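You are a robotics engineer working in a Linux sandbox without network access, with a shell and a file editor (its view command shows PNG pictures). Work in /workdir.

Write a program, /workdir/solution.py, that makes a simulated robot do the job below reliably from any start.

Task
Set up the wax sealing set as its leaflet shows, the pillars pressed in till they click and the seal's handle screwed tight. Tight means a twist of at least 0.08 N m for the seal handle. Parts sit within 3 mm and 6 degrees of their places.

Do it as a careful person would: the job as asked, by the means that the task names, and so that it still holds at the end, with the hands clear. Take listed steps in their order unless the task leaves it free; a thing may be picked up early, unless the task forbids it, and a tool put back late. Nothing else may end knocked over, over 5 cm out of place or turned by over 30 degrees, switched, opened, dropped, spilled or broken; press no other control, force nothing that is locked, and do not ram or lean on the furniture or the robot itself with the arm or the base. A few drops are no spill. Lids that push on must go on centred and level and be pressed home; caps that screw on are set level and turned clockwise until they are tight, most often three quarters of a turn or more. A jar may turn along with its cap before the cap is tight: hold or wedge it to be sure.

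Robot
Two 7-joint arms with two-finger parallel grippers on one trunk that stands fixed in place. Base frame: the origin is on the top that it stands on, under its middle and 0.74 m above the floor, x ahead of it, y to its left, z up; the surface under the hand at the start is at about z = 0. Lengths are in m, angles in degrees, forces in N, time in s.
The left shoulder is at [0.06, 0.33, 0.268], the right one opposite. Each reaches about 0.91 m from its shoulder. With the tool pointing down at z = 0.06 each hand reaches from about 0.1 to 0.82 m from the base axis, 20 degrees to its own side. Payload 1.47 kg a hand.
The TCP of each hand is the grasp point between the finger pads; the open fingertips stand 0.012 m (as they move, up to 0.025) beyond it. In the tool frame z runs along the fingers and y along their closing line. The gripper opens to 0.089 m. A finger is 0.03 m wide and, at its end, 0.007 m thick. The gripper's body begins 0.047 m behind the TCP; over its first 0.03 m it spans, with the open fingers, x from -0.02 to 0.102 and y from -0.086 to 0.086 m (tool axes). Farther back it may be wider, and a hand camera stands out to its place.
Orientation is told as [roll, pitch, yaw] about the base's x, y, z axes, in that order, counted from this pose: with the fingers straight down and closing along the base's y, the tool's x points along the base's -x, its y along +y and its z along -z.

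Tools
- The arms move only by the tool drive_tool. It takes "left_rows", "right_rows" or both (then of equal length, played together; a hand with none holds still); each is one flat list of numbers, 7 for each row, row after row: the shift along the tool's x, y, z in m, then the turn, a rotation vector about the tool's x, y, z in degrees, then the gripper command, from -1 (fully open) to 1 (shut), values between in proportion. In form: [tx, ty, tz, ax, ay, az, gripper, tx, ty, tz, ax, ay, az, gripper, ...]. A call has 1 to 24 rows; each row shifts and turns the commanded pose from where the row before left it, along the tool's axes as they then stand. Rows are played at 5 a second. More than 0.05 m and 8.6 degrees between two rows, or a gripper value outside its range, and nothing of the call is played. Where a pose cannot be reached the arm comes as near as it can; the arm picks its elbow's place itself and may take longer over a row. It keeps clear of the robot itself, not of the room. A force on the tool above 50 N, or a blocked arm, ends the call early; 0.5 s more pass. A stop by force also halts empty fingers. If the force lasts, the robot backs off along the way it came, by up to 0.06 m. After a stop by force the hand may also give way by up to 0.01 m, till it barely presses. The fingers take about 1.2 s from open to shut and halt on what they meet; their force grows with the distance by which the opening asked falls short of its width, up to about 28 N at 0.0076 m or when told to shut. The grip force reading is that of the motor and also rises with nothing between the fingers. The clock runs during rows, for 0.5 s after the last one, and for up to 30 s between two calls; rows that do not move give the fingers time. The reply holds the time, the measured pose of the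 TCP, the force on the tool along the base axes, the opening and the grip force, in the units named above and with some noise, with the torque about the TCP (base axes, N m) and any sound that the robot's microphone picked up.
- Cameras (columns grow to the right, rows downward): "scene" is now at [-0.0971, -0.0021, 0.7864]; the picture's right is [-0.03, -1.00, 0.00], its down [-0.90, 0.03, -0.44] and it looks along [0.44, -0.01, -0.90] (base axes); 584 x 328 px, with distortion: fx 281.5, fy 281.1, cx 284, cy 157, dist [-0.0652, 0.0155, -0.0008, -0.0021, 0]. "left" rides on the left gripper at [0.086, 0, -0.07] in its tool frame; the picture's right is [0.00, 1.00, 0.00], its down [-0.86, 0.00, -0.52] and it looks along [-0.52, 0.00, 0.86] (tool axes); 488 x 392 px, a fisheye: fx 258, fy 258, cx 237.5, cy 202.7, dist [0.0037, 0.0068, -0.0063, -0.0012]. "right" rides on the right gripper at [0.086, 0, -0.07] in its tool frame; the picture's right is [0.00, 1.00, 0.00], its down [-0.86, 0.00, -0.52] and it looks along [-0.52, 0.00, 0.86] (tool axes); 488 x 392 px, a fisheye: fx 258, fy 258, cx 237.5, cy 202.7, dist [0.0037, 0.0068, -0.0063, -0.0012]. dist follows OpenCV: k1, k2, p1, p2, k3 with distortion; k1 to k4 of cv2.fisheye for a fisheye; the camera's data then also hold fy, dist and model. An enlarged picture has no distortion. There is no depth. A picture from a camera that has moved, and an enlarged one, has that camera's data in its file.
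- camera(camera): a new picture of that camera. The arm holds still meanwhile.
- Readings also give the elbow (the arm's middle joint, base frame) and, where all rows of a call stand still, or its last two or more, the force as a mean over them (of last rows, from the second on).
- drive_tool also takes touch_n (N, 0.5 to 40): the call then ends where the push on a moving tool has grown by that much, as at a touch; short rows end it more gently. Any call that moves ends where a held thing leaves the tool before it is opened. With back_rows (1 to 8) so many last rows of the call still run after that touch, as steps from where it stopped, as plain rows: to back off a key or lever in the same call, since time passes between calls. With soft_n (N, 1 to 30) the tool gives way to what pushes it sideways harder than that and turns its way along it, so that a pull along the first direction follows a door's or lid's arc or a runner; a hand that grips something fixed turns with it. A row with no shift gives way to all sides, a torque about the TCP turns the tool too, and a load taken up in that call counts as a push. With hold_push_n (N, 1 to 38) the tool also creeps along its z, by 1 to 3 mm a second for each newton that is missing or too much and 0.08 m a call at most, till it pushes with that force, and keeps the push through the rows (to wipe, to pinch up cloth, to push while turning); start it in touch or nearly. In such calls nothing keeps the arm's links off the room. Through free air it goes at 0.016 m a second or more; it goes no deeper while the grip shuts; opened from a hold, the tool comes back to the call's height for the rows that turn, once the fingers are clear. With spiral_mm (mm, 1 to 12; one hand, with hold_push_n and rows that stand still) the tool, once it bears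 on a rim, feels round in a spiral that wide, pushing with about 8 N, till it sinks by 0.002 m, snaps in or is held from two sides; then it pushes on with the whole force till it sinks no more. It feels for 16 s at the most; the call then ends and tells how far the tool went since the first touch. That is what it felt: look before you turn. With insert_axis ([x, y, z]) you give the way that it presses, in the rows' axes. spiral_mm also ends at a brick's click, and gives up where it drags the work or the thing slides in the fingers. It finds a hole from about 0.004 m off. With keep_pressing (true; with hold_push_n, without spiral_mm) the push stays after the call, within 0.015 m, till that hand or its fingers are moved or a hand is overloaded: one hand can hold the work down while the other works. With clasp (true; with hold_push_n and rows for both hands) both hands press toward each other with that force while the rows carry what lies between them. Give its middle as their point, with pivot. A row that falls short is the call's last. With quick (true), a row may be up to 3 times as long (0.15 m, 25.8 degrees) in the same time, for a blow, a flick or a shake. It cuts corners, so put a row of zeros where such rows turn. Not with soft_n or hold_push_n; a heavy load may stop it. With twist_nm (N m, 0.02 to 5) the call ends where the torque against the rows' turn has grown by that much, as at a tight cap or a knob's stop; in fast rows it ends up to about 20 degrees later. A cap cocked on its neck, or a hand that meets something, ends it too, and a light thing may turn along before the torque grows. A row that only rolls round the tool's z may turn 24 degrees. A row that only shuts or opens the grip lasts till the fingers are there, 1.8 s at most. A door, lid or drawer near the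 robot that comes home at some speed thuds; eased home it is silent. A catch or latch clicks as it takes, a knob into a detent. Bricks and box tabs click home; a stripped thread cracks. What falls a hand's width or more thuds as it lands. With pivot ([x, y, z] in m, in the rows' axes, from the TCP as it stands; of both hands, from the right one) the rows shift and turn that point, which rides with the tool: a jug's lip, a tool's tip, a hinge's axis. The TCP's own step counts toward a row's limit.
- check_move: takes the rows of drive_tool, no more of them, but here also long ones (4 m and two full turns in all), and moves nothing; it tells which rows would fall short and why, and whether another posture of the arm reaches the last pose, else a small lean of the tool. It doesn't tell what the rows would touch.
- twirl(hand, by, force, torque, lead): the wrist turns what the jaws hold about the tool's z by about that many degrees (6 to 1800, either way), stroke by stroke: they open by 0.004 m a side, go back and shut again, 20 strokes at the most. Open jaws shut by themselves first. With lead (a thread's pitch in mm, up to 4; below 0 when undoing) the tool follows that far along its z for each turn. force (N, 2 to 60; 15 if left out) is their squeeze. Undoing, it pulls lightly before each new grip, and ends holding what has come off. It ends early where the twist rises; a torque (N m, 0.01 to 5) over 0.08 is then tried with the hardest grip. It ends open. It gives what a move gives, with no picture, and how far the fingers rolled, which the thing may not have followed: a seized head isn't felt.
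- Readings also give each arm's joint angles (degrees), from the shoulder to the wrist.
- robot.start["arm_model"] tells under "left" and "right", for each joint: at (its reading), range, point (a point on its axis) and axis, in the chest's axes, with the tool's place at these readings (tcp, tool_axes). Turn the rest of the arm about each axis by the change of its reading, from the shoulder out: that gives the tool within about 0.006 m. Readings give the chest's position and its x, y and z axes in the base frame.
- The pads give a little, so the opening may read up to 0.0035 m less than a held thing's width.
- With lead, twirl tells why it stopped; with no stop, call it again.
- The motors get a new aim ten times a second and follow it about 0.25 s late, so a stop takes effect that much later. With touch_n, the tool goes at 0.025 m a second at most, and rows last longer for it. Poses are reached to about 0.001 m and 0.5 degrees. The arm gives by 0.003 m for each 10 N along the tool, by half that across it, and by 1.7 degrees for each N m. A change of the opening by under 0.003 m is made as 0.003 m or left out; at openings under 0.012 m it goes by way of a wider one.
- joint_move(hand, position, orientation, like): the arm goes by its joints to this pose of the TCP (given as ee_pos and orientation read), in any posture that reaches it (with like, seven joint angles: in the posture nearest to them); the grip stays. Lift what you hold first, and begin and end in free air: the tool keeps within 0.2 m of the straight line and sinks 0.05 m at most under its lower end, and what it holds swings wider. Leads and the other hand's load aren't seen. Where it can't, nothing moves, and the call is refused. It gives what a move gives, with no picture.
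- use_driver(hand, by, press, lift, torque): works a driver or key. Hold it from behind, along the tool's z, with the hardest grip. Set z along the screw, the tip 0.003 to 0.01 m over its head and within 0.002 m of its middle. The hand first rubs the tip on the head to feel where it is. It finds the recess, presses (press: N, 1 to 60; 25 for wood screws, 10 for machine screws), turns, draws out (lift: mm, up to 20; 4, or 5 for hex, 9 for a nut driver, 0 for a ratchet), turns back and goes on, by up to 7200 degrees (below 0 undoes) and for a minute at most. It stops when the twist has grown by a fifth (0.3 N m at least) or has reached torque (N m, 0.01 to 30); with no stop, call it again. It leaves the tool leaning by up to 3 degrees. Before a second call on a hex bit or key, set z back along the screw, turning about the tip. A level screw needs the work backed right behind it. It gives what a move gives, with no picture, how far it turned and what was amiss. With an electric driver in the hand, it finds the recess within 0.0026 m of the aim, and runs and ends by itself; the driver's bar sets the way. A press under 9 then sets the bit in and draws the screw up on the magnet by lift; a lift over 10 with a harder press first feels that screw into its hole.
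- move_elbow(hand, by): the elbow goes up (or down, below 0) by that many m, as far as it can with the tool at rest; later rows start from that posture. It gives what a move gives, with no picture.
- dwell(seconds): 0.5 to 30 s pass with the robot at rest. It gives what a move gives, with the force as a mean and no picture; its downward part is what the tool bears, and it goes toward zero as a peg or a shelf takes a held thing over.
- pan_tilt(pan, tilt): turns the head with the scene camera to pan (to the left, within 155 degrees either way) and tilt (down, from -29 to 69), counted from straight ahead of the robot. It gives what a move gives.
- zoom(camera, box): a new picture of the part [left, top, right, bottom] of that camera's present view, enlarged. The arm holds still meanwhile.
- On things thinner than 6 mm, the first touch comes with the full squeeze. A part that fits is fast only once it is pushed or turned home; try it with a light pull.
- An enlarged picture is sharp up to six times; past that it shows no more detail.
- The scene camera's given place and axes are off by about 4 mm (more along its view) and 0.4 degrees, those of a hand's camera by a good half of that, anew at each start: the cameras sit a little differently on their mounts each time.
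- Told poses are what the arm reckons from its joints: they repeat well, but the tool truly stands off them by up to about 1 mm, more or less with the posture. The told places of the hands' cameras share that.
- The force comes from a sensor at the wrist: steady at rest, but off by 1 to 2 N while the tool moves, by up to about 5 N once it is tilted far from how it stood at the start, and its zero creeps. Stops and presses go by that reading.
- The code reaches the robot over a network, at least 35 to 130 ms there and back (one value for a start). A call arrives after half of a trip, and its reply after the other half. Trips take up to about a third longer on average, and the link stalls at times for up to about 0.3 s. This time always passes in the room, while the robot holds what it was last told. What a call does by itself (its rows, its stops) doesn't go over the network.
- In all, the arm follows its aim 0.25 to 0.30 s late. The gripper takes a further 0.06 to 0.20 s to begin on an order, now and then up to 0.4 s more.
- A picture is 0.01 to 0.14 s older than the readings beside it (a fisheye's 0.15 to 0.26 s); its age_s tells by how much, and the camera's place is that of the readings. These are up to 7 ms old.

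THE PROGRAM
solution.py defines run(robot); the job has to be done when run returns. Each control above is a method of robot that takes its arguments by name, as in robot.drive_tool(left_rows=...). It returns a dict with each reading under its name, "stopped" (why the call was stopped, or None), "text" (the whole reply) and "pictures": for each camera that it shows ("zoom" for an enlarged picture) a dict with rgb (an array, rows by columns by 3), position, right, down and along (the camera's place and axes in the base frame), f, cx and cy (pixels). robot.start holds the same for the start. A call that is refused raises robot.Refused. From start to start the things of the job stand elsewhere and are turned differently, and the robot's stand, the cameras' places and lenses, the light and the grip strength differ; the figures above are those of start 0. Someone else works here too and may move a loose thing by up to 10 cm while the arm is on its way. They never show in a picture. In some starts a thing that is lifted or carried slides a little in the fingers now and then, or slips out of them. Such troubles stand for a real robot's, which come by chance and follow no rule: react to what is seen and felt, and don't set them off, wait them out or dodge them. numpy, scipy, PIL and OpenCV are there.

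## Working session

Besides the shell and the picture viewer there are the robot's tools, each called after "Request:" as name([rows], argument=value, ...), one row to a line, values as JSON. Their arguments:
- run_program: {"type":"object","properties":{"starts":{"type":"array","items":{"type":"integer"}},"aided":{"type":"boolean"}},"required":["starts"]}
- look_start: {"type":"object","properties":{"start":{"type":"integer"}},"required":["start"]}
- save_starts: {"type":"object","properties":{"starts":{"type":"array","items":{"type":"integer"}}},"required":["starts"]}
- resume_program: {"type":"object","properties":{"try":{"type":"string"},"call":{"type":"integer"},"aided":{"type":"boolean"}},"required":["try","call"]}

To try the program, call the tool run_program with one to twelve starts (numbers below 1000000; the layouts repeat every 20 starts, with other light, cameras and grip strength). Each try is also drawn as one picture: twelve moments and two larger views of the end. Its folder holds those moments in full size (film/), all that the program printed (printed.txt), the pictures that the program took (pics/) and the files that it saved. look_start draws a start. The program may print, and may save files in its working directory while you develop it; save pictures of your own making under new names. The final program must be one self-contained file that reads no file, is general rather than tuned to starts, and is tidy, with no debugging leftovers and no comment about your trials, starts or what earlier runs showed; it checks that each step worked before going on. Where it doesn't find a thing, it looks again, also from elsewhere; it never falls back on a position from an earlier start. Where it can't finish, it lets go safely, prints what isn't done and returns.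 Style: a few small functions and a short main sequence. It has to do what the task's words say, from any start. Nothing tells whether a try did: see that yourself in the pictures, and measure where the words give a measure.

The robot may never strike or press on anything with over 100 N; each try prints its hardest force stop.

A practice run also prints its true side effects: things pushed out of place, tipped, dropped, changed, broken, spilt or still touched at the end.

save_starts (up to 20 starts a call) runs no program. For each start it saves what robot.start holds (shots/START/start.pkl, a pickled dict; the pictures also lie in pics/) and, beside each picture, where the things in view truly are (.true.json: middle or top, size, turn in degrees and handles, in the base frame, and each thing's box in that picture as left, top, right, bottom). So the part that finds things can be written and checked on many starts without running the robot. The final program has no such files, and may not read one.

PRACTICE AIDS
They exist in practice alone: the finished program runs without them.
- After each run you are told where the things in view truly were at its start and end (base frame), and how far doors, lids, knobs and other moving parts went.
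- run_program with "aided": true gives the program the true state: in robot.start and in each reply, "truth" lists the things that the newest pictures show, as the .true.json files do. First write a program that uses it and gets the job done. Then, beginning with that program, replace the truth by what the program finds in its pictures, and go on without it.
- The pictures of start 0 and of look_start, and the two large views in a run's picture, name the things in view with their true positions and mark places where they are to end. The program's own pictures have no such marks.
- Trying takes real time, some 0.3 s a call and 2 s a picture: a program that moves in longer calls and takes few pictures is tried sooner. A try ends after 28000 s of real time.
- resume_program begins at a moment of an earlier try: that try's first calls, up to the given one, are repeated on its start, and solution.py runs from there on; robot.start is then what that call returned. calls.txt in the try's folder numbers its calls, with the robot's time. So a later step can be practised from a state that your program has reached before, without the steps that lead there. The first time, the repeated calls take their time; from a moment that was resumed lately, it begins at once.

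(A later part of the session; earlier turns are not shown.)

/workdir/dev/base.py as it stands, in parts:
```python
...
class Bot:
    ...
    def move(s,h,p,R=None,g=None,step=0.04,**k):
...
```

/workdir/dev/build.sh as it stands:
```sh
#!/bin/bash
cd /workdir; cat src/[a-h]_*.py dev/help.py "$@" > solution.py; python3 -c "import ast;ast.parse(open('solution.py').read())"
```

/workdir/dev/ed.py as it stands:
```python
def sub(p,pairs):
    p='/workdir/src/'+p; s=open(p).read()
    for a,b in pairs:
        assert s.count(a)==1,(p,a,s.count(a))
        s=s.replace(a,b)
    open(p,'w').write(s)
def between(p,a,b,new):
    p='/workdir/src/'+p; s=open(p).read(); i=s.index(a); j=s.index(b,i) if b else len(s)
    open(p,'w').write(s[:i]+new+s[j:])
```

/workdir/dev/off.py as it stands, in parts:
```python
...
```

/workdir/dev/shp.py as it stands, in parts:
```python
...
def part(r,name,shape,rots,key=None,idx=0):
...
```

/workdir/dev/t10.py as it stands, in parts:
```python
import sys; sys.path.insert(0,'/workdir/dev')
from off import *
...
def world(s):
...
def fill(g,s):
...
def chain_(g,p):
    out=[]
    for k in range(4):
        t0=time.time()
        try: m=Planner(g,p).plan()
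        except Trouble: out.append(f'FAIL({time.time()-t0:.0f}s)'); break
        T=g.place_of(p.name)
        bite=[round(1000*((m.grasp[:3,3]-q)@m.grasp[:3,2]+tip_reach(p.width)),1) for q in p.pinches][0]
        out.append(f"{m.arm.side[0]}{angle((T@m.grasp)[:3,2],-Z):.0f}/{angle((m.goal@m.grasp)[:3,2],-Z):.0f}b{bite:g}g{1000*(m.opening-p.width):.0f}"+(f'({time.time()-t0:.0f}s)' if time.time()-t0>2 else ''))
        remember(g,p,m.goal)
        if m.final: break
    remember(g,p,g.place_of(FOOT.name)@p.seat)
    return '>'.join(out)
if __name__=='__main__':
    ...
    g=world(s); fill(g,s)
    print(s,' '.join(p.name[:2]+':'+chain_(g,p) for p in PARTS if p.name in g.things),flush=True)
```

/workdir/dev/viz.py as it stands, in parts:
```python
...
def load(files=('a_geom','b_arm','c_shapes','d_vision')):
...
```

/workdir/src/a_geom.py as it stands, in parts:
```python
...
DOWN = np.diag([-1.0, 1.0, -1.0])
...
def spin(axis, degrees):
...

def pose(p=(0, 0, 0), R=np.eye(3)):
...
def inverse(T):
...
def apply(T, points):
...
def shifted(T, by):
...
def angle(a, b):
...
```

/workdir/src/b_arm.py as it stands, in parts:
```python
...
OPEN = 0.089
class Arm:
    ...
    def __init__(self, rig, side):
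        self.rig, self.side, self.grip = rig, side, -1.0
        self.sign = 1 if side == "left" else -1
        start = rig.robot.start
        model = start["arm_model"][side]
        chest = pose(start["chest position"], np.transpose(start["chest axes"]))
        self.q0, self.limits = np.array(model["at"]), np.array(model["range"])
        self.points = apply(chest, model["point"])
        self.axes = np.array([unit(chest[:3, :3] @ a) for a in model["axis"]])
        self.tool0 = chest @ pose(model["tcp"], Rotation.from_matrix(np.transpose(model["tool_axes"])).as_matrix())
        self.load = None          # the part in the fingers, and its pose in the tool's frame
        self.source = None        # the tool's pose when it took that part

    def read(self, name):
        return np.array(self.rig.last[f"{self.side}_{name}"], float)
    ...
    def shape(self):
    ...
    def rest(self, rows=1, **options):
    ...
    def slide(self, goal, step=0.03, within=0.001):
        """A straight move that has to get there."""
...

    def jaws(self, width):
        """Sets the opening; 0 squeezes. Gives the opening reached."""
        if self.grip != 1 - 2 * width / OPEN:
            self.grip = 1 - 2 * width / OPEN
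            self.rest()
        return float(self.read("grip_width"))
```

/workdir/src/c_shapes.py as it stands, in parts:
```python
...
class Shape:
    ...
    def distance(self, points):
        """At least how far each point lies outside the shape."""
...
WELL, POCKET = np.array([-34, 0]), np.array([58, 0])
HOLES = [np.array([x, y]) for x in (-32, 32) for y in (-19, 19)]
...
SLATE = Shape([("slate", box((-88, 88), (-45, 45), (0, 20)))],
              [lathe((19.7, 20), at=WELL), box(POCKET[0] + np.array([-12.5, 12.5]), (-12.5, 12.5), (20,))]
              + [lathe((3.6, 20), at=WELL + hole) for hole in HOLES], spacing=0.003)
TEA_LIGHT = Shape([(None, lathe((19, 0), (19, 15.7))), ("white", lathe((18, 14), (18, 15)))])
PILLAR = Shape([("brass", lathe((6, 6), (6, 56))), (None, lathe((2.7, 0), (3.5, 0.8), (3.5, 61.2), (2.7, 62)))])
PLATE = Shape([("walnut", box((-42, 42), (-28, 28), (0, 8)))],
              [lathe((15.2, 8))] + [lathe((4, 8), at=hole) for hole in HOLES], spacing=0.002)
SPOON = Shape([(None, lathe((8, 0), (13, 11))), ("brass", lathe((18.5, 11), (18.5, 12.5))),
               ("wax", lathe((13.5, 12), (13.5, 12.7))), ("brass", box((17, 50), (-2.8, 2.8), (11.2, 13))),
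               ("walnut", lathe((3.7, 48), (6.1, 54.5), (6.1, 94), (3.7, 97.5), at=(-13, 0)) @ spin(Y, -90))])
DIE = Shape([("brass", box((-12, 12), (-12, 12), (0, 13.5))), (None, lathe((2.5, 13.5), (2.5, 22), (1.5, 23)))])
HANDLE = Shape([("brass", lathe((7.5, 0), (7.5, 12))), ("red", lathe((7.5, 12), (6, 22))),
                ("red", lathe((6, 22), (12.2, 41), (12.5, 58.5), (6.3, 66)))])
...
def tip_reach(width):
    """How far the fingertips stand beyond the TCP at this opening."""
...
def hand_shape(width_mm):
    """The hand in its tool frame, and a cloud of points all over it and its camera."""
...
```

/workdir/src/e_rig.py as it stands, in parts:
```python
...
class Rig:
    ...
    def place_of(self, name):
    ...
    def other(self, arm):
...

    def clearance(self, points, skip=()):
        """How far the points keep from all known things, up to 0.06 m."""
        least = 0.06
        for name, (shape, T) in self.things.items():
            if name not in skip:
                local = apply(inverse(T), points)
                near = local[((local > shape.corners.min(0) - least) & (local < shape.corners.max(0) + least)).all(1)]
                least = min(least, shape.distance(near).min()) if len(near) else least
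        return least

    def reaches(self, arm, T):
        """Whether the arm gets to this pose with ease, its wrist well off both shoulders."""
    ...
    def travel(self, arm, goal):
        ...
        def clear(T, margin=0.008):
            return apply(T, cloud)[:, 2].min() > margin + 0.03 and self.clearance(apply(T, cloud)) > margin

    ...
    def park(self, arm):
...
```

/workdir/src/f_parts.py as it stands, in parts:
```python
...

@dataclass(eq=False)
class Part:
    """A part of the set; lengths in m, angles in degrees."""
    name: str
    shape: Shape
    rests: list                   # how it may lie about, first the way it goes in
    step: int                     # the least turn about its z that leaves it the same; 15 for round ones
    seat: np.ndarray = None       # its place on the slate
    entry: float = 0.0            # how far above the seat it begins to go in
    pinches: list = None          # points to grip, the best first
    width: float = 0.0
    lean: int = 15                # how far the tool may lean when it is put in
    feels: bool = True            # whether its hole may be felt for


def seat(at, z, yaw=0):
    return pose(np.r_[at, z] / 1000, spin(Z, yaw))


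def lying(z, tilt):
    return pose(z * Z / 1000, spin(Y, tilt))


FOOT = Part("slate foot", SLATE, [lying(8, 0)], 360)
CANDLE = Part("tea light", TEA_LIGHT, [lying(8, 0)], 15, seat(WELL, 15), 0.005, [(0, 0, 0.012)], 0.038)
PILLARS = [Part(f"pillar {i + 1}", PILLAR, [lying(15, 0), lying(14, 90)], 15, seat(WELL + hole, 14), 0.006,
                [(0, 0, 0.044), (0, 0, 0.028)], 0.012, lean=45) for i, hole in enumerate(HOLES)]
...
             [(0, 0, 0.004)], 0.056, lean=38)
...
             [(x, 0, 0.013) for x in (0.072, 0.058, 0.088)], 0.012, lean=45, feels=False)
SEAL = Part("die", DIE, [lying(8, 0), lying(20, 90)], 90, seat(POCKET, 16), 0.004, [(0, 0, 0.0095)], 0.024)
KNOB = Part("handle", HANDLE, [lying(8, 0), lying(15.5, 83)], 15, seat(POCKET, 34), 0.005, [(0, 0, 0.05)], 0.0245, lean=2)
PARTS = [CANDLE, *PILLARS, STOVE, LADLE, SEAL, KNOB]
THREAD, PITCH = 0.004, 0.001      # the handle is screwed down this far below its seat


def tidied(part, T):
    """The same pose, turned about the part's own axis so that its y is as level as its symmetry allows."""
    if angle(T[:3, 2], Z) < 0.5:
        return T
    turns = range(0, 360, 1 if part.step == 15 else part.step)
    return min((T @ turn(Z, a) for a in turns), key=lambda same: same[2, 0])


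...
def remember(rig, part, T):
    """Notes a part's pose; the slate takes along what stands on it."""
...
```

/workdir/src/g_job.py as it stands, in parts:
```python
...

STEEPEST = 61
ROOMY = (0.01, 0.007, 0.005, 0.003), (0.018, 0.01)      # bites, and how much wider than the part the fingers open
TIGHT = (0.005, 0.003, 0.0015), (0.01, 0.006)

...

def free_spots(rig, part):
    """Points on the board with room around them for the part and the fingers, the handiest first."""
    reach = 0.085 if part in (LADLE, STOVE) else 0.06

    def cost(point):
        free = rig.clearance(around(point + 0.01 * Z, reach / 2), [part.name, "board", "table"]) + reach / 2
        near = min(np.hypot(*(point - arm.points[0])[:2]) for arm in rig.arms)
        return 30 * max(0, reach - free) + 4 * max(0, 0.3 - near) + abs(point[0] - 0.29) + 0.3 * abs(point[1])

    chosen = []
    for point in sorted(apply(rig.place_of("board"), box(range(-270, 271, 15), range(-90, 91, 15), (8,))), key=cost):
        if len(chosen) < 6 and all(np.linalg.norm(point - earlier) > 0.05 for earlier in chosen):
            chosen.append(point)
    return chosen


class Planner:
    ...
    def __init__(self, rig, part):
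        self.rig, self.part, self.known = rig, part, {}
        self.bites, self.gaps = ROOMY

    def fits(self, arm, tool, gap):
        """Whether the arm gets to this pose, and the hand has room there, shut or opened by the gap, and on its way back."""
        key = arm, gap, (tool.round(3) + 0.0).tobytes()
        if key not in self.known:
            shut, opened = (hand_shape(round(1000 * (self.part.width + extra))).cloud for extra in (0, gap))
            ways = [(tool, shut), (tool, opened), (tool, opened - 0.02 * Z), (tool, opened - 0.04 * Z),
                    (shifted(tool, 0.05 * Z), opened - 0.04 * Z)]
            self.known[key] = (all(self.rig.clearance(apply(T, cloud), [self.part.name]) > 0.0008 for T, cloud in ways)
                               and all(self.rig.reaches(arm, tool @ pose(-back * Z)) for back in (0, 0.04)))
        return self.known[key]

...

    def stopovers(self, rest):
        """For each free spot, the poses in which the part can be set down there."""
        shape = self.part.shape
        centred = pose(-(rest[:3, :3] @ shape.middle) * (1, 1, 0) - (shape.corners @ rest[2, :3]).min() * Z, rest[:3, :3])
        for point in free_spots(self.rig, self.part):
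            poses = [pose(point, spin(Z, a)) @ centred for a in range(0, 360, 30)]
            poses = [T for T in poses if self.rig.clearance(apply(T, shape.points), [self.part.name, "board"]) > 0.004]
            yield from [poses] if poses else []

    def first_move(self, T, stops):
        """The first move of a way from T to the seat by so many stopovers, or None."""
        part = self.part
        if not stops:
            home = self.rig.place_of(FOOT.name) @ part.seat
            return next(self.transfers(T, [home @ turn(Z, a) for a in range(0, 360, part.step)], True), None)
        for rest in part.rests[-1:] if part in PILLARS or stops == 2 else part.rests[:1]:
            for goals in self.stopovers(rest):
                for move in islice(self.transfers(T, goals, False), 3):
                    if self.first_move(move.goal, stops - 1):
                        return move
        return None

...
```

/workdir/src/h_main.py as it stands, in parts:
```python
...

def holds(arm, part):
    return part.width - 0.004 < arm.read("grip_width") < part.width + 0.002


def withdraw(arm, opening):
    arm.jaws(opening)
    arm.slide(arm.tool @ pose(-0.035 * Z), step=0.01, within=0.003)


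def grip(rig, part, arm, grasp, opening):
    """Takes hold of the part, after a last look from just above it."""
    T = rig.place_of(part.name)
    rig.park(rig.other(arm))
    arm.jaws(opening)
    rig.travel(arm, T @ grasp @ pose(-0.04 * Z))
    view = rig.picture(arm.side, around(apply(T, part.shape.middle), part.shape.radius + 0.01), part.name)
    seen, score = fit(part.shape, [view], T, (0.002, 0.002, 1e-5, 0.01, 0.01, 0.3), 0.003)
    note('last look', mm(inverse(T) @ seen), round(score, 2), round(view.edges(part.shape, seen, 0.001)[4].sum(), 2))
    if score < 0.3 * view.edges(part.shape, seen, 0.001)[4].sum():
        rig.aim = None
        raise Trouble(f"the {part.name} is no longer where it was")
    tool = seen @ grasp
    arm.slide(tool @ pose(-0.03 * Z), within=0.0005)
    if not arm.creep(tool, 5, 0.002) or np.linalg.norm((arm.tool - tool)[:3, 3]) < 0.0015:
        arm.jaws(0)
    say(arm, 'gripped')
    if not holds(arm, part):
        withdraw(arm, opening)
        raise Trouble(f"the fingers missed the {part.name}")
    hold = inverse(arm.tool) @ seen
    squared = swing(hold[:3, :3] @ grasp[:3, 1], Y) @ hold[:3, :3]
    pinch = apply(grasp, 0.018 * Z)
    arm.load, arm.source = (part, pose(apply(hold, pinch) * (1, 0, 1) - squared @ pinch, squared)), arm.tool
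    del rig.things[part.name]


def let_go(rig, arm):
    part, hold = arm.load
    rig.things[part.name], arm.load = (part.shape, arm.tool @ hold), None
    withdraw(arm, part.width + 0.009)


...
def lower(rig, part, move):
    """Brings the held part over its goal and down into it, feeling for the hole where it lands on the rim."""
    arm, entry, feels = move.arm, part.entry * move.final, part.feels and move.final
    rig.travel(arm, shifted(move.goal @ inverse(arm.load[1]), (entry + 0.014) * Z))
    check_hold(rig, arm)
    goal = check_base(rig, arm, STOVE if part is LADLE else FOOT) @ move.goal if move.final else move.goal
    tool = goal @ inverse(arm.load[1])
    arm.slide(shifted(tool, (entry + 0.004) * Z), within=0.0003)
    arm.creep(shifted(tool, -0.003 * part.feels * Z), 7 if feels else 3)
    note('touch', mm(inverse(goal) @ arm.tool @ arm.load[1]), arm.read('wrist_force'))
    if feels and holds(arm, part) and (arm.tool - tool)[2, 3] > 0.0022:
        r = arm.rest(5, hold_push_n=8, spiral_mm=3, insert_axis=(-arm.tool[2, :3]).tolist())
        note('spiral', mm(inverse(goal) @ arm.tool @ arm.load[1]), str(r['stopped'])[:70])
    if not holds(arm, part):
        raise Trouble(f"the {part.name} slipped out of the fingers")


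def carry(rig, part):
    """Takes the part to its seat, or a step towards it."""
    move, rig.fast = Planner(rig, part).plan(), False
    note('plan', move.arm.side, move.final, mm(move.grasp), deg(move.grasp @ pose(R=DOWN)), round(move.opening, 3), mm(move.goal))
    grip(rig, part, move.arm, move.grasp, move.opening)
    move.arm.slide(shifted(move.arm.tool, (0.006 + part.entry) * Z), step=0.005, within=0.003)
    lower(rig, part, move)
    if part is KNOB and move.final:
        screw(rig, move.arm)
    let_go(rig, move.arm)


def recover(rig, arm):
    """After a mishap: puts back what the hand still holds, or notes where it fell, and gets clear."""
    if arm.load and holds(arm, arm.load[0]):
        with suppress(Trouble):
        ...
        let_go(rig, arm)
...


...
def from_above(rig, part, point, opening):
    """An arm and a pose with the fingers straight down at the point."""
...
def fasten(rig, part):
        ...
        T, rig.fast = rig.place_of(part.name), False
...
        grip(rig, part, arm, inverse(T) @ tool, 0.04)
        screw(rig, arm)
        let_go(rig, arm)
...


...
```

View /tmp/a.png

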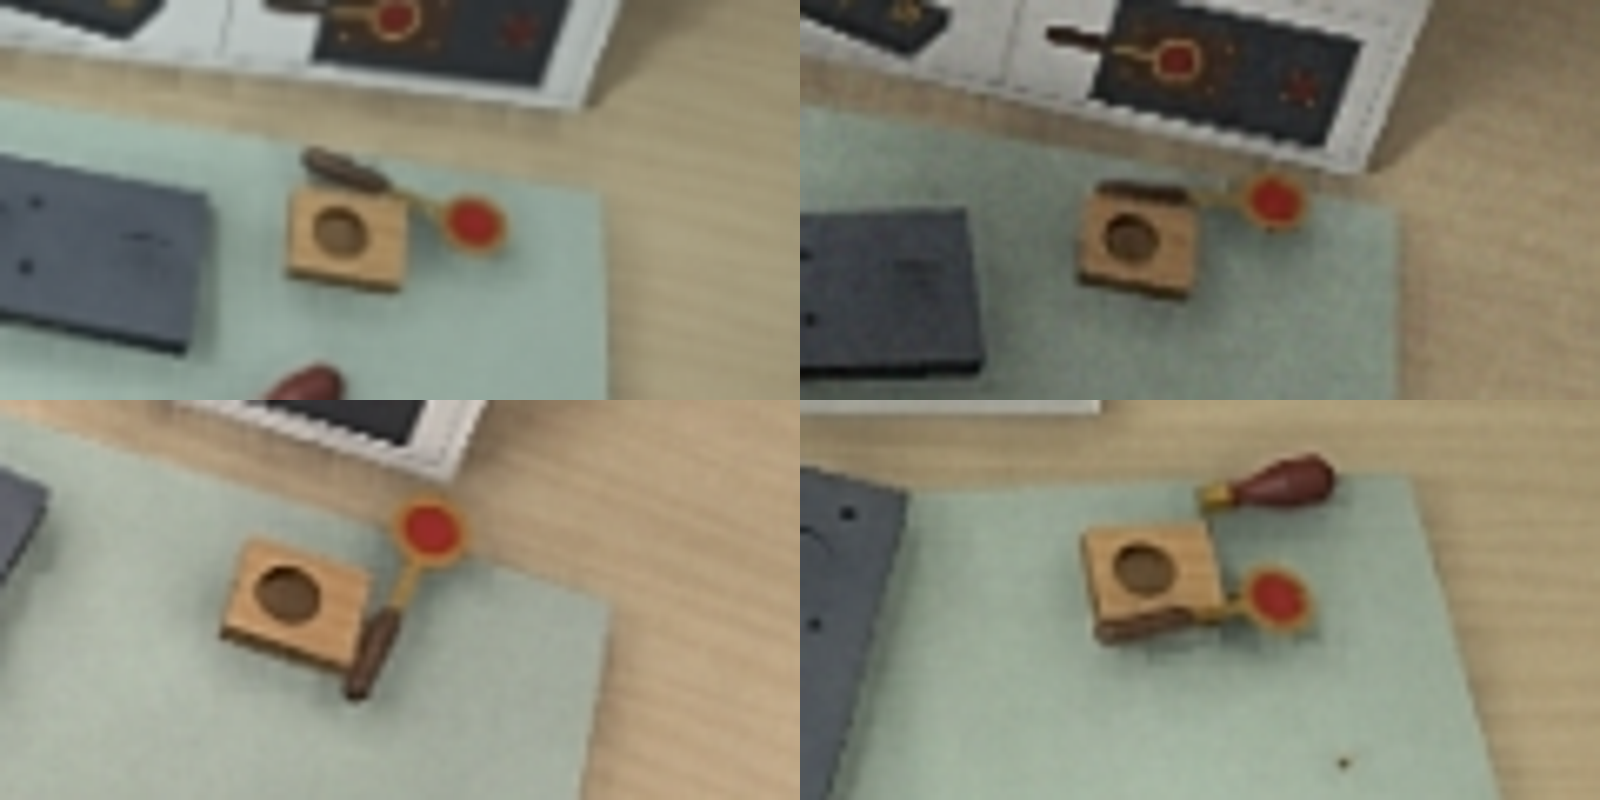

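```bash
cd /workdir; python3 - <<'EOF'
import sys; sys.path.insert(0,'/workdir/dev')
from ed import *
between('f_parts.py','@dataclass(eq=False)','def tidied','''@dataclass(eq=False)
class Part:
    """A part of the set; lengths in m, angles in degrees."""
    name: str
    shape: Shape
    rests: list                   # how it may lie about, first the way it goes in
    step: int                     # the least turn about its z that leaves it the same; 15 for round ones
    seat: np.ndarray = None       # its place on the slate
    entry: float = 0.0            # how far above the seat it begins to go in
    pinches: list = None          # points to grip and its width there, the best first
    lean: int = 15                # how far the tool may lean when it is put in


def seat(at, z, yaw=0):
    return pose(np.r_[at, z] / 1000, spin(Z, yaw))


def lying(z, tilt):
    return pose(z * Z / 1000, spin(Y, tilt))


def pinch(z, width, x=0):
    return np.array([x, 0, z]) / 1000, width / 1000


FOOT = Part("slate foot", SLATE, [lying(8, 0)], 360)
CANDLE = Part("tea light", TEA_LIGHT, [lying(8, 0)], 15, seat(WELL, 15), 0.005, [pinch(12, 38)])
PILLARS = [Part(f"pillar {i + 1}", PILLAR, [lying(15, 0), lying(14, 90)], 15, seat(WELL + hole, 14), 0.006,
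                [pinch(44, 12), pinch(28, 12)], lean=45) for i, hole in enumerate(HOLES)]
STOVE = Part("stove plate", PLATE, [lying(16, 0), lying(8, 0)], 180, seat(WELL, 68.4), 0.007, [pinch(4, 56)], lean=38)
LADLE = Part("spoon", SPOON, [lying(8, 4), lying(13, 0)], 360, seat(WELL, 66.2, 180), 0.011,
             [pinch(13, 12, x=72), pinch(13, 12, x=58), pinch(11.7, 37), pinch(13, 12, x=88)], lean=45)
SEAL = Part("die", DIE, [lying(8, 0), lying(20, 90)], 90, seat(POCKET, 16), 0.004, [pinch(9.5, 24)])
KNOB = Part("handle", HANDLE, [lying(8, 0), lying(15.5, 83)], 15, seat(POCKET, 34), 0.005, [pinch(50, 24.5)], lean=2)
PARTS = [CANDLE, *PILLARS, STOVE, LADLE, SEAL, KNOB]
THREAD, PITCH = 0.004, 0.001      # the handle is screwed down this far below its seat


''')
between('g_job.py','@dataclass','def free_spots','''@dataclass
class Move:
    arm: Arm
    grasp: np.ndarray             # the tool's pose in the part's frame
    width: float
    gap: float                    # how much wider the fingers open
    goal: np.ndarray = None       # the part's pose at the end
    final: bool = True


def grasps(part, T, bites):
    """Tool poses in the part's frame, each with the width to grip and how poor a hold it gives. The pinch lies
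    by the bite within the pad's end and, where the pad leans, within its lower side."""
    for rank, (point, width) in enumerate(part.pinches):
        rolls = range(0, 360, 10) if point[0] else (0,)
        frames = [spin(X, roll) @ spin(Z, yaw) @ DOWN for roll in rolls for yaw in range(0, 360, min(part.step, 180))]
        for R in (np.array(frames)[:, None] @ [spin(Y, lean) for lean in np.arange(-180, 180, 7.5)]).reshape(-1, 3, 3):
            slope, _, down = T[2, :3] @ R
            for bite in bites if -down > np.cos(np.radians(STEEPEST)) else ():
                offset = (0.0155 - max(bite, 0.004)) * min(1, max(-1, 2 * slope)), 0, bite - tip_reach(width)
                yield pose(point + R @ offset, R), width, 2 * rank + 0.012 / bite + 5 * (point[0] * R[0, 0] > 0)


''')
between('g_job.py','    def fits(','    def stopovers','''    def fits(self, arm, tool, width, gap):
        """Whether the hand has room at this pose, shut or opened by the gap, and on its way back, and the arm gets there."""
        def has_room():
            shut, opened = (hand_shape(round(1000 * opening)).cloud for opening in (width, width + gap))
            ways = [(tool, opened), (tool, shut), (tool, opened - 0.02 * Z), (tool, opened - 0.04 * Z),
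                    (shifted(tool, 0.05 * Z), opened - 0.04 * Z)]
            return (apply(tool, shut)[:, 2].min() > 0
                    and all(self.rig.clearance(apply(T, cloud), [self.part.name], 0.001) > 0.0008 for T, cloud in ways))

        def gets_there():
            return all(self.rig.reaches(arm, tool @ pose(-back * Z)) for back in (0, 0.04))

        place = (tool.round(3) + 0.0).tobytes()
        region = (tool[:3] * (30, 30, 30, 60)).round().astype(int).tobytes()
        for key, test in (((place, width, gap), has_room), ((region, arm), gets_there)):
            if key not in self.known:
                self.known[key] = test()
            if not self.known[key]:
                return False
        return True

    def transfers(self, T, goals, final):
        """Ways for one hand to take the part from T to one of the goals, which lie the same way up; the handiest first."""
        options, ends = [], (T, goals[0])
        strain = {arm: 8 * sum(arm.strain(end[:3, 3]) for end in ends) for arm in self.rig.arms}
        tools = {arm: T[:3, :3].T @ arm.tool[:3, 0] for arm in self.rig.arms}
        for grasp, width, flaw in grasps(self.part, T, self.bites):
            leans = np.degrees(np.arccos(np.clip([-end[2] @ grasp[:, 2] for end in ends], -1, 1)))
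            for arm in self.rig.arms if leans[1] < (self.part.lean + 1 if final else STEEPEST) else ():
                options.append((flaw + leans @ leans / 400 + strain[arm] - tools[arm] @ grasp[:3, 0] / 3, arm, grasp, width))
        for _, arm, grasp, width in sorted(options, key=lambda option: option[0]):
            if self.fits(arm, T @ grasp, width, self.gaps[-1]):
                gap = next(gap for gap in self.gaps if self.fits(arm, T @ grasp, width, gap))
                for goal in sorted(goals, key=lambda goal: 3 * abs(goal[0, 2]) - (goal @ grasp)[0, 0]):
                    if self.fits(arm, goal @ grasp, width, RELEASE):
                        yield Move(arm, grasp, width, gap, goal, final)

''')
sub('g_job.py',[("STEEPEST = 61\n","STEEPEST = 61\nRELEASE = 0.009\n")])
sub('e_rig.py',[('''    def clearance(self, points, skip=()):
        """How far the points keep from all known things, up to 0.06 m."""
        least = 0.06
''','''    def clearance(self, points, skip=(), least=0.06):
        """How far the points keep from all known things, if that is less than the given distance."""
'''),
("self.clearance(apply(T, cloud)) > margin","self.clearance(apply(T, cloud), (), 0.015) > margin")])
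sub('b_arm.py',[("        self.source = None        # the tool's pose when it took that part\n","        self.source = None        # the tool's pose when it took that part\n        self.span = 0.0           # the part's width between the fingers\n"),
('''    def jaws(self, width):
        """Sets the opening; 0 squeezes. Gives the opening reached."""
        if self.grip != 1 - 2 * width / OPEN:
            self.grip = 1 - 2 * width / OPEN
            self.rest()
        return float(self.read("grip_width"))
''','''    def jaws(self, width):
        """Sets the opening; 0 squeezes."""
        if self.grip != 1 - 2 * width / OPEN:
            self.grip = 1 - 2 * width / OPEN
            self.rest()

    def holds(self):
        return self.span - 0.004 < self.read("grip_width") < self.span + 0.002

    def withdraw(self, opening):
        self.jaws(opening)
        self.slide(self.tool @ pose(-0.035 * Z), step=0.01, within=0.003)
''')])
between('h_main.py','def holds(','def grip(','')
s=open('/workdir/src/h_main.py').read()
s=s.replace('holds(arm, part)','arm.holds()').replace('holds(arm, arm.load[0])','arm.holds()')
open('/workdir/src/h_main.py','w').write(s)
sub('h_main.py',[
("def grip(rig, part, arm, grasp, opening):","def grip(rig, part, move):"),
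("    T = rig.place_of(part.name)\n    rig.park(rig.other(arm))\n    arm.jaws(opening)\n","    arm, grasp, T, arm.span = move.arm, move.grasp, rig.place_of(part.name), move.width\n    rig.park(rig.other(arm))\n    arm.jaws(move.width + move.gap)\n"),
("        withdraw(arm, opening)\n","        arm.withdraw(move.width + move.gap)\n"),
("    withdraw(arm, part.width + 0.009)\n","    arm.withdraw(arm.span + RELEASE)\n"),
("move.arm, part.entry * move.final, part.feels and move.final","move.arm, part.entry * move.final, move.final and part is not LADLE"),
("-0.003 * part.feels * Z), 7 if","-0.003 * (part is not LADLE) * Z), 7 if"),
("round(move.opening, 3)","move.width, move.gap"),
("    grip(rig, part, move.arm, move.grasp, move.opening)\n","    grip(rig, part, move)\n"),
('''        arm, tool = from_above(rig, part, apply(T, part.pinches[0]) + (tip_reach(part.width) - 0.01) * Z, 40)
        grip(rig, part, arm, inverse(T) @ tool, 0.04)
''','''        point, width = part.pinches[0]
        arm, tool = from_above(rig, part, apply(T, point) + (tip_reach(width) - 0.01) * Z, 40)
        grip(rig, part, Move(arm, inverse(T) @ tool, width, 0.04 - width))
'''),
])
s=open('/workdir/dev/t10.py').read()
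s=s.replace("bite=[round(1000*((m.grasp[:3,3]-q)@m.grasp[:3,2]+tip_reach(p.width)),1) for q in p.pinches][0]","k,q=min(enumerate(p.pinches),key=lambda kq:np.linalg.norm(kq[1][0]-apply(m.grasp,0.018*Z))); bite=round(1000*((m.grasp[:3,3]-q[0])@m.grasp[:3,2]+tip_reach(m.width)),1)")
s=s.replace("g{1000*(m.opening-p.width):.0f}\"","\"+(f'g{1000*m.gap:.0f}' if m.gap<.018 else '')+(f'p{k}' if k else '')")
s=s.replace("    return '>'.join(out)","    return '' if len(out)==1 and re.match(r'.0/0b(10|5|3)$',out[0]) else '>'.join(out)")
s=s.replace("' '.join(p.name[:2]+':'+chain_(g,p) for p in PARTS if p.name in g.things)","' '.join(n+':'+c for n,c in [(p.name[:2],chain_(g,p)) for p in PARTS if p.name in g.things] if c)")
open('/workdir/dev/t10.py','w').write(s)
EOF
dev/build.sh dev/none.py
(python3 dev/t10.py 0 1 2 3 4 5 6 7 8 9 > /tmp/a.txt 2>&1 & python3 dev/t10.py 10 11 12 13 14 15 16 17 18 19 > /tmp/b.txt 2>&1; wait); cat /tmp/a.txt /tmp/b.txt
```

```text
0 sp:r4/7b5 ha:l38/45b7>l0/0b10
1 di:l23/23b5>l0/0b3 ha:r46/53b3>l0/0b10
2 te:l6/22b5(3s)>l0/0b5 sp:r4/0b5 di:r22/0b3 ha:l1/1b10>l40/45b3>r0/0b10
3 te:l21/7b5(3s) sp:r4/3b7p2(5s)>r11/15b5p1 di:l15/15b5>l7/7b3 ha:r38/45b7(3s)>r0/0b10
4 sp:r4/3b7p2(4s)>l4/0b5 ha:l9/22b7>r38/45b7>r0/0b10
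5 sp:r4/3b10p2(4s)>r3/7b5 ha:l38/45b7>l0/0b10
6 sp:r5/7b10 ha:l38/45b7>r0/0b10
7 te:l22/0b5 di:l15/15b5>r0/0b3 ha:r36/38b5>r0/0b10
8 te:l17/0b5(2s) di:r27/53b3>r0/0b3 ha:r7/7b10>l38/45b7>r0/0b10
9 te:l24/38b7(4s)>l0/0b5 sp:r22/20b1.5g10p1(6s)>l4/0b5 di:l15/15b5>r0/0b3 ha:r32/53b3>r0/0b10
10 te:l15/0b5g10 sp:r4/0b5 ha:l38/45b7>r0/0b10
11 di:l15/15b5>l0/0b3 ha:r38/45b7>l0/0b10
12 sp:r7/7b10 di:r37/7b5>r0/0b3 ha:l38/45b7>r0/0b10
13 st:r30/30b7 di:l7/7b3 ha:r38/45b7g10>r0/0b10
14 sp:r4/0b5 ha:r38/45b7>r0/0b10
15 te:r23/23b7(2s)>l0/0b5 sp:r18/18b5 ha:r46/38b7>l0/0b10
16 te:l16/0b5(3s) st:r30/30b1.5g10 sp:r7/7b10g10 di:l15/15b5>l0/0b3 ha:r34/38b7>l0/0b10
17 sp:r4/0b5 ha:r38/53b3g10>r0/0b10
18 te:l21/0b5(2s) sp:r5/0b5g10 ha:l33/53b3>r0/0b10
19 sp:r3/3b7g10p2(5s)>l4/0b5 ha:l30/53b7>l0/0b10
```

```bash
cd /workdir; cat > dev/t11.py <<'EOF'
import sys; sys.path.insert(0,'/workdir/dev')
from t10 import *
rng=np.random.default_rng(int(sys.argv[1])); n=0; fails=0
for s in map(int,sys.argv[2:]):
    g=world(s); fill(g,s)
    for p in PARTS:
        T0=g.place_of(p.name); home=g.place_of(FOOT.name)@p.seat
        for kind in ('moved','dropped'):
          if p in PILLARS[1:3]: continue
          for _ in range(200):
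            rest=p.rests[-1] if (p in PILLARS or p is KNOB or p is STOVE or (p is SEAL and kind=='dropped' and rng.random()<.5)) else p.rests[0]
            c=apply(T0,p.shape.middle) if kind=='moved' else T0[:3,3]+(home-T0)[:3,3]*rng.random()
            a=rng.uniform(0,6.28); c=c+rng.uniform(0.03,0.1)*np.array([np.cos(a),np.sin(a),0])*(1 if kind=='moved' else 0.4)
            R=spin(Z,rng.uniform(0,360))@rest[:3,:3]; T=pose(c-R@p.shape.middle,R); T[2,3]-=apply(T,p.shape.corners)[:,2].min()
            P=apply(T,p.shape.points); loc=apply(inverse(g.place_of('board')),P)
            if ((abs(loc[:,0])<.31)&(abs(loc[:,1])<.12)).any(): T[2,3]+=0.008
            if g.clearance(apply(T,p.shape.points),[p.name,'board','table'])>0.001 and g.clearance(apply(T,p.shape.middle)[None],[p.name,'board','table'])>0: break
          remember(g,p,T); gap=g.clearance(apply(T,p.shape.points),[p.name,'board','table'])
          r=chain_(g,p); n+=1
          if 'FAIL' in r or r.count('>')>2: fails+=1; print(s,p.name,kind,(1000*apply(T,p.shape.middle)).round(),'tilt',round(angle(T[:3,2],Z)),'axis',T[:2,2].round(1),'gap',round(1000*gap),r,flush=True)
print(n,fails)
EOF
(timeout 560 python3 dev/t11.py 1 0 1 2 3 4 5 6 7 8 9 > /tmp/a.txt 2>&1 & timeout 560 python3 dev/t11.py 2 10 11 12 13 14 15 16 17 18 19 > /tmp/b.txt 2>&1; wait); cat /tmp/a.txt /tmp/b.txt
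```

```text
0 pillar 4 dropped [329.  32.  14.] tilt 90 axis [-0.1  1. ] gap 5 FAIL(6s)
1 pillar 1 dropped [273. 179.  14.] tilt 90 axis [-0.3  1. ] gap 4 FAIL(6s)
1 pillar 4 dropped [272.  73.  14.] tilt 90 axis [0.3 1. ] gap 5 FAIL(6s)
1 stove plate moved [199. 276.  12.] tilt 0 axis [0. 0.] gap 8 FAIL(2s)
1 die dropped [245. -84.  20.] tilt 0 axis [0. 0.] gap 3 FAIL(2s)
2 pillar 4 dropped [296. 101.  14.] tilt 90 axis [ 0.9 -0.5] gap 6 FAIL(6s)
3 pillar 1 dropped [267. 237.  14.] tilt 90 axis [0.1 1. ] gap 14 FAIL(6s)
3 pillar 4 dropped [295.  75.  14.] tilt 90 axis [ 1. -0.] gap 4 FAIL(6s)
3 stove plate moved [168. 288.  12.] tilt 0 axis [0. 0.] gap 2 FAIL(1s)
4 stove plate moved [178. 295.  12.] tilt 0 axis [0. 0.] gap 20 FAIL(1s)
5 stove plate moved [225. 245.  12.] tilt 0 axis [0. 0.] gap 3 FAIL(1s)
5 die dropped [259.  24.  20.] tilt 90 axis [0.2 1. ] gap 18 FAIL(20s)
7 pillar 1 moved [448. 244.   6.] tilt 90 axis [-1.   0.2] gap 1 FAIL(4s)
7 pillar 4 moved [290. 158.  14.] tilt 90 axis [0.3 0.9] gap 4 FAIL(6s)
7 pillar 4 dropped [309.  31.  14.] tilt 90 axis [0.4 0.9] gap 9 FAIL(6s)
7 spoon dropped [ 384. -140.   15.] tilt 4 axis [-0.1 -0. ] gap 2 FAIL(18s)
9 pillar 1 dropped [332.  69.  14.] tilt 90 axis [-0.1 -1. ] gap 5 FAIL(6s)
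9 die dropped [ 234. -246.   19.] tilt 0 axis [0. 0.] gap 16 FAIL(2s)
140 18
10 die dropped [ 302. -147.   20.] tilt 90 axis [1.  0.1] gap 6 FAIL(1s)
11 stove plate dropped [249.  55.  12.] tilt 0 axis [0. 0.] gap 7 FAIL(1s)
11 spoon dropped [ 268. -144.   15.] tilt 4 axis [-0.   0.1] gap -10 FAIL(18s)
12 stove plate moved [114. 148.  12.] tilt 0 axis [0. 0.] gap 15 FAIL(2s)
13 stove plate moved [168. 224.  12.] tilt 0 axis [0. 0.] gap 5 FAIL(2s)
13 die dropped [184. -81.  20.] tilt 90 axis [-0.5 -0.8] gap 60 FAIL(21s)
14 pillar 4 moved [321.  29.  14.] tilt 90 axis [-0.2 -1. ] gap 7 FAIL(6s)
14 die dropped [ 200. -200.   20.] tilt 90 axis [0.2 1. ] gap 16 FAIL(2s)
15 pillar 4 dropped [352.  88.  14.] tilt 90 axis [ 0.1 -1. ] gap 2 FAIL(6s)
15 die dropped [ 292. -169.   20.] tilt 90 axis [ 0.7 -0.7] gap 36 FAIL(20s)
16 stove plate moved [114. 252.  12.] tilt 0 axis [0. 0.] gap 1 FAIL(2s)
16 die dropped [279. -22.  20.] tilt 90 axis [0.7 0.7] gap 7 FAIL(2s)
17 pillar 4 dropped [401.  24.  14.] tilt 90 axis [-1. -0.] gap 4 FAIL(6s)
17 die dropped [ 291. -297.   20.] tilt 90 axis [-1.   0.2] gap 2 FAIL(21s)
18 pillar 1 dropped [349.  95.  14.] tilt 90 axis [-1.   0.2] gap 2 FAIL(6s)
18 pillar 4 dropped [332.  95.  14.] tilt 90 axis [1. 0.] gap 4 FAIL(6s)
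18 die dropped [319. -94.  20.] tilt 90 axis [-0.2  1. ] gap 34 FAIL(20s)
19 pillar 1 dropped [355.  20.  14.] tilt 90 axis [1.  0.1] gap 6 FAIL(6s)
19 pillar 4 moved [377.  49.  14.] tilt 90 axis [0.2 1. ] gap 5 FAIL(6s)
19 stove plate dropped [266.  83.  12.] tilt 0 axis [0. 0.] gap 3 FAIL(1s)
19 die dropped [ 203. -126.   20.] tilt 90 axis [ 0.9 -0.3] gap 44 FAIL(21s)
140 21
```

```bash
cd /workdir; python3 - <<'EOF'
import sys; sys.path.insert(0,'/workdir/dev')
from ed import *
between('f_parts.py','@dataclass(eq=False)','def seat(','''@dataclass(eq=False)
class Part:
    """A part of the set; lengths in m, angles in degrees."""
    name: str
    shape: Shape
    rests: list                   # how it may lie about
    step: int                     # the least turn about its z that leaves it the same; 15 for round ones
    seat: np.ndarray = None       # its place on the slate
    entry: float = 0.0            # how far above the seat it begins to go in
    pinches: list = None          # points to grip and its width there, the best first
    lean: int = 15                # how far the tool may lean when it is put in
    tilts: tuple = (0,)           # at which it may be set down on the way


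''')
sub('f_parts.py',[("pinch(28, 12)], lean=45)","pinch(28, 12)], lean=45, tilts=(90,))"),
("pinch(13, 12, x=88)], lean=45)","pinch(13, 12, x=88)], lean=45, tilts=(4,))"),
("[pinch(9.5, 24)])","[pinch(9.5, 24)], tilts=(0, 40))"),
("0.005, [pinch(50, 24.5)], lean=2)","0.005,\n            [pinch(50, 24.5)], lean=2, tilts=(0, 83))")])
sub('g_job.py',[('''    def stopovers(self, rest):
        """For each free spot, the poses in which the part can be set down there."""
        shape = self.part.shape
        centred = pose(-(rest[:3, :3] @ shape.middle) * (1, 1, 0) - (shape.corners @ rest[2, :3]).min() * Z, rest[:3, :3])
        for point in free_spots(self.rig, self.part):
''','''    def stopovers(self):
        """For each tilt and free spot, the poses in which the part can be set down there."""
        shape = self.part.shape
        for R, point in product([spin(Y, tilt) for tilt in self.part.tilts], self.spots):
            centred = pose(-(R @ shape.middle) * (1, 1, 0) - (shape.corners @ R[2]).min() * Z, R)
'''),
('''        for rest in part.rests[-1:] if part in PILLARS or stops == 2 else part.rests[:1]:
            for goals in self.stopovers(rest):
                for move in islice(self.transfers(T, goals, False), 3):
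                    if self.first_move(move.goal, stops - 1):
                        return move
''','''        for goals in self.stopovers():
            for move in islice(self.transfers(T, goals, False), 2):
                if self.first_move(move.goal, stops - 1):
                    return move
'''),
("        self.rig, self.part, self.known = rig, part, {}\n","        self.rig, self.part, self.known, self.spots = rig, part, {}, free_spots(rig, part)\n"),
])
EOF
dev/build.sh dev/none.py
(timeout 560 python3 dev/t11.py 1 0 1 2 3 4 5 > /tmp/a.txt 2>&1 & timeout 560 python3 dev/t10.py 1 2 4 8 9 16 17 > /tmp/b.txt 2>&1; timeout 400 python3 dev/t11.py 2 10 11 12 13 14 15 >> /tmp/b.txt 2>&1; wait); cat /tmp/a.txt /tmp/b.txt
```

```text
0 pillar 4 dropped [329.  32.  14.] tilt 90 axis [-0.1  1. ] gap 5 FAIL(6s)
1 pillar 1 dropped [273. 179.  14.] tilt 90 axis [-0.3  1. ] gap 4 FAIL(6s)
1 pillar 4 dropped [272.  73.  14.] tilt 90 axis [0.3 1. ] gap 5 FAIL(6s)
1 stove plate moved [199. 276.  12.] tilt 0 axis [0. 0.] gap 8 FAIL(1s)
1 die dropped [245. -84.  20.] tilt 0 axis [0. 0.] gap 3 FAIL(2s)
2 pillar 4 dropped [296. 101.  14.] tilt 90 axis [ 0.9 -0.5] gap 6 FAIL(6s)
3 pillar 1 dropped [267. 237.  14.] tilt 90 axis [0.1 1. ] gap 14 FAIL(6s)
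3 pillar 4 dropped [295.  75.  14.] tilt 90 axis [ 1. -0.] gap 4 FAIL(6s)
3 stove plate moved [168. 288.  12.] tilt 0 axis [0. 0.] gap 2 FAIL(1s)
4 stove plate moved [178. 295.  12.] tilt 0 axis [0. 0.] gap 20 FAIL(1s)
5 stove plate moved [225. 245.  12.] tilt 0 axis [0. 0.] gap 3 FAIL(1s)
84 11
1 di:l23/23b5>l0/0b3 ha:r46/53b3>l0/0b10
2 te:l6/22b5(3s)>l0/0b5 sp:r4/0b5 di:r22/0b3 ha:l1/1b10(3s)>l40/45b3>r0/0b10
4 sp:r4/3b7p2(5s)>l4/0b5 ha:l9/22b7(2s)>r38/45b7>r0/0b10
8 te:l17/0b5(3s) di:r27/53b3>r0/0b3 ha:r7/7b10(2s)>l38/45b7>r0/0b10
9 te:l24/38b7(5s)>l0/0b5 sp:r22/20b1.5g10p1(7s)>l4/0b5 di:l15/15b5>r0/0b3 ha:r32/53b3>r0/0b10
16 te:l16/0b5(3s) st:r30/30b1.5g10 sp:r7/7b10g10 di:l15/15b5>l0/0b3 ha:r34/38b7>l0/0b10
17 sp:r4/0b5 ha:r38/53b3g10>r0/0b10
10 die dropped [ 302. -147.   20.] tilt 90 axis [1.  0.1] gap 6 FAIL(1s)
11 stove plate dropped [249.  55.  12.] tilt 0 axis [0. 0.] gap 7 FAIL(1s)
11 spoon dropped [ 268. -144.   15.] tilt 4 axis [-0.   0.1] gap -10 FAIL(18s)
12 stove plate moved [114. 148.  12.] tilt 0 axis [0. 0.] gap 15 FAIL(1s)
13 stove plate moved [168. 224.  12.] tilt 0 axis [0. 0.] gap 5 FAIL(1s)
14 pillar 4 moved [321.  29.  14.] tilt 90 axis [-0.2 -1. ] gap 7 FAIL(6s)
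14 die dropped [ 200. -200.   20.] tilt 90 axis [0.2 1. ] gap 16 FAIL(1s)
15 pillar 4 dropped [352.  88.  14.] tilt 90 axis [ 0.1 -1. ] gap 2 FAIL(6s)
84 8
```

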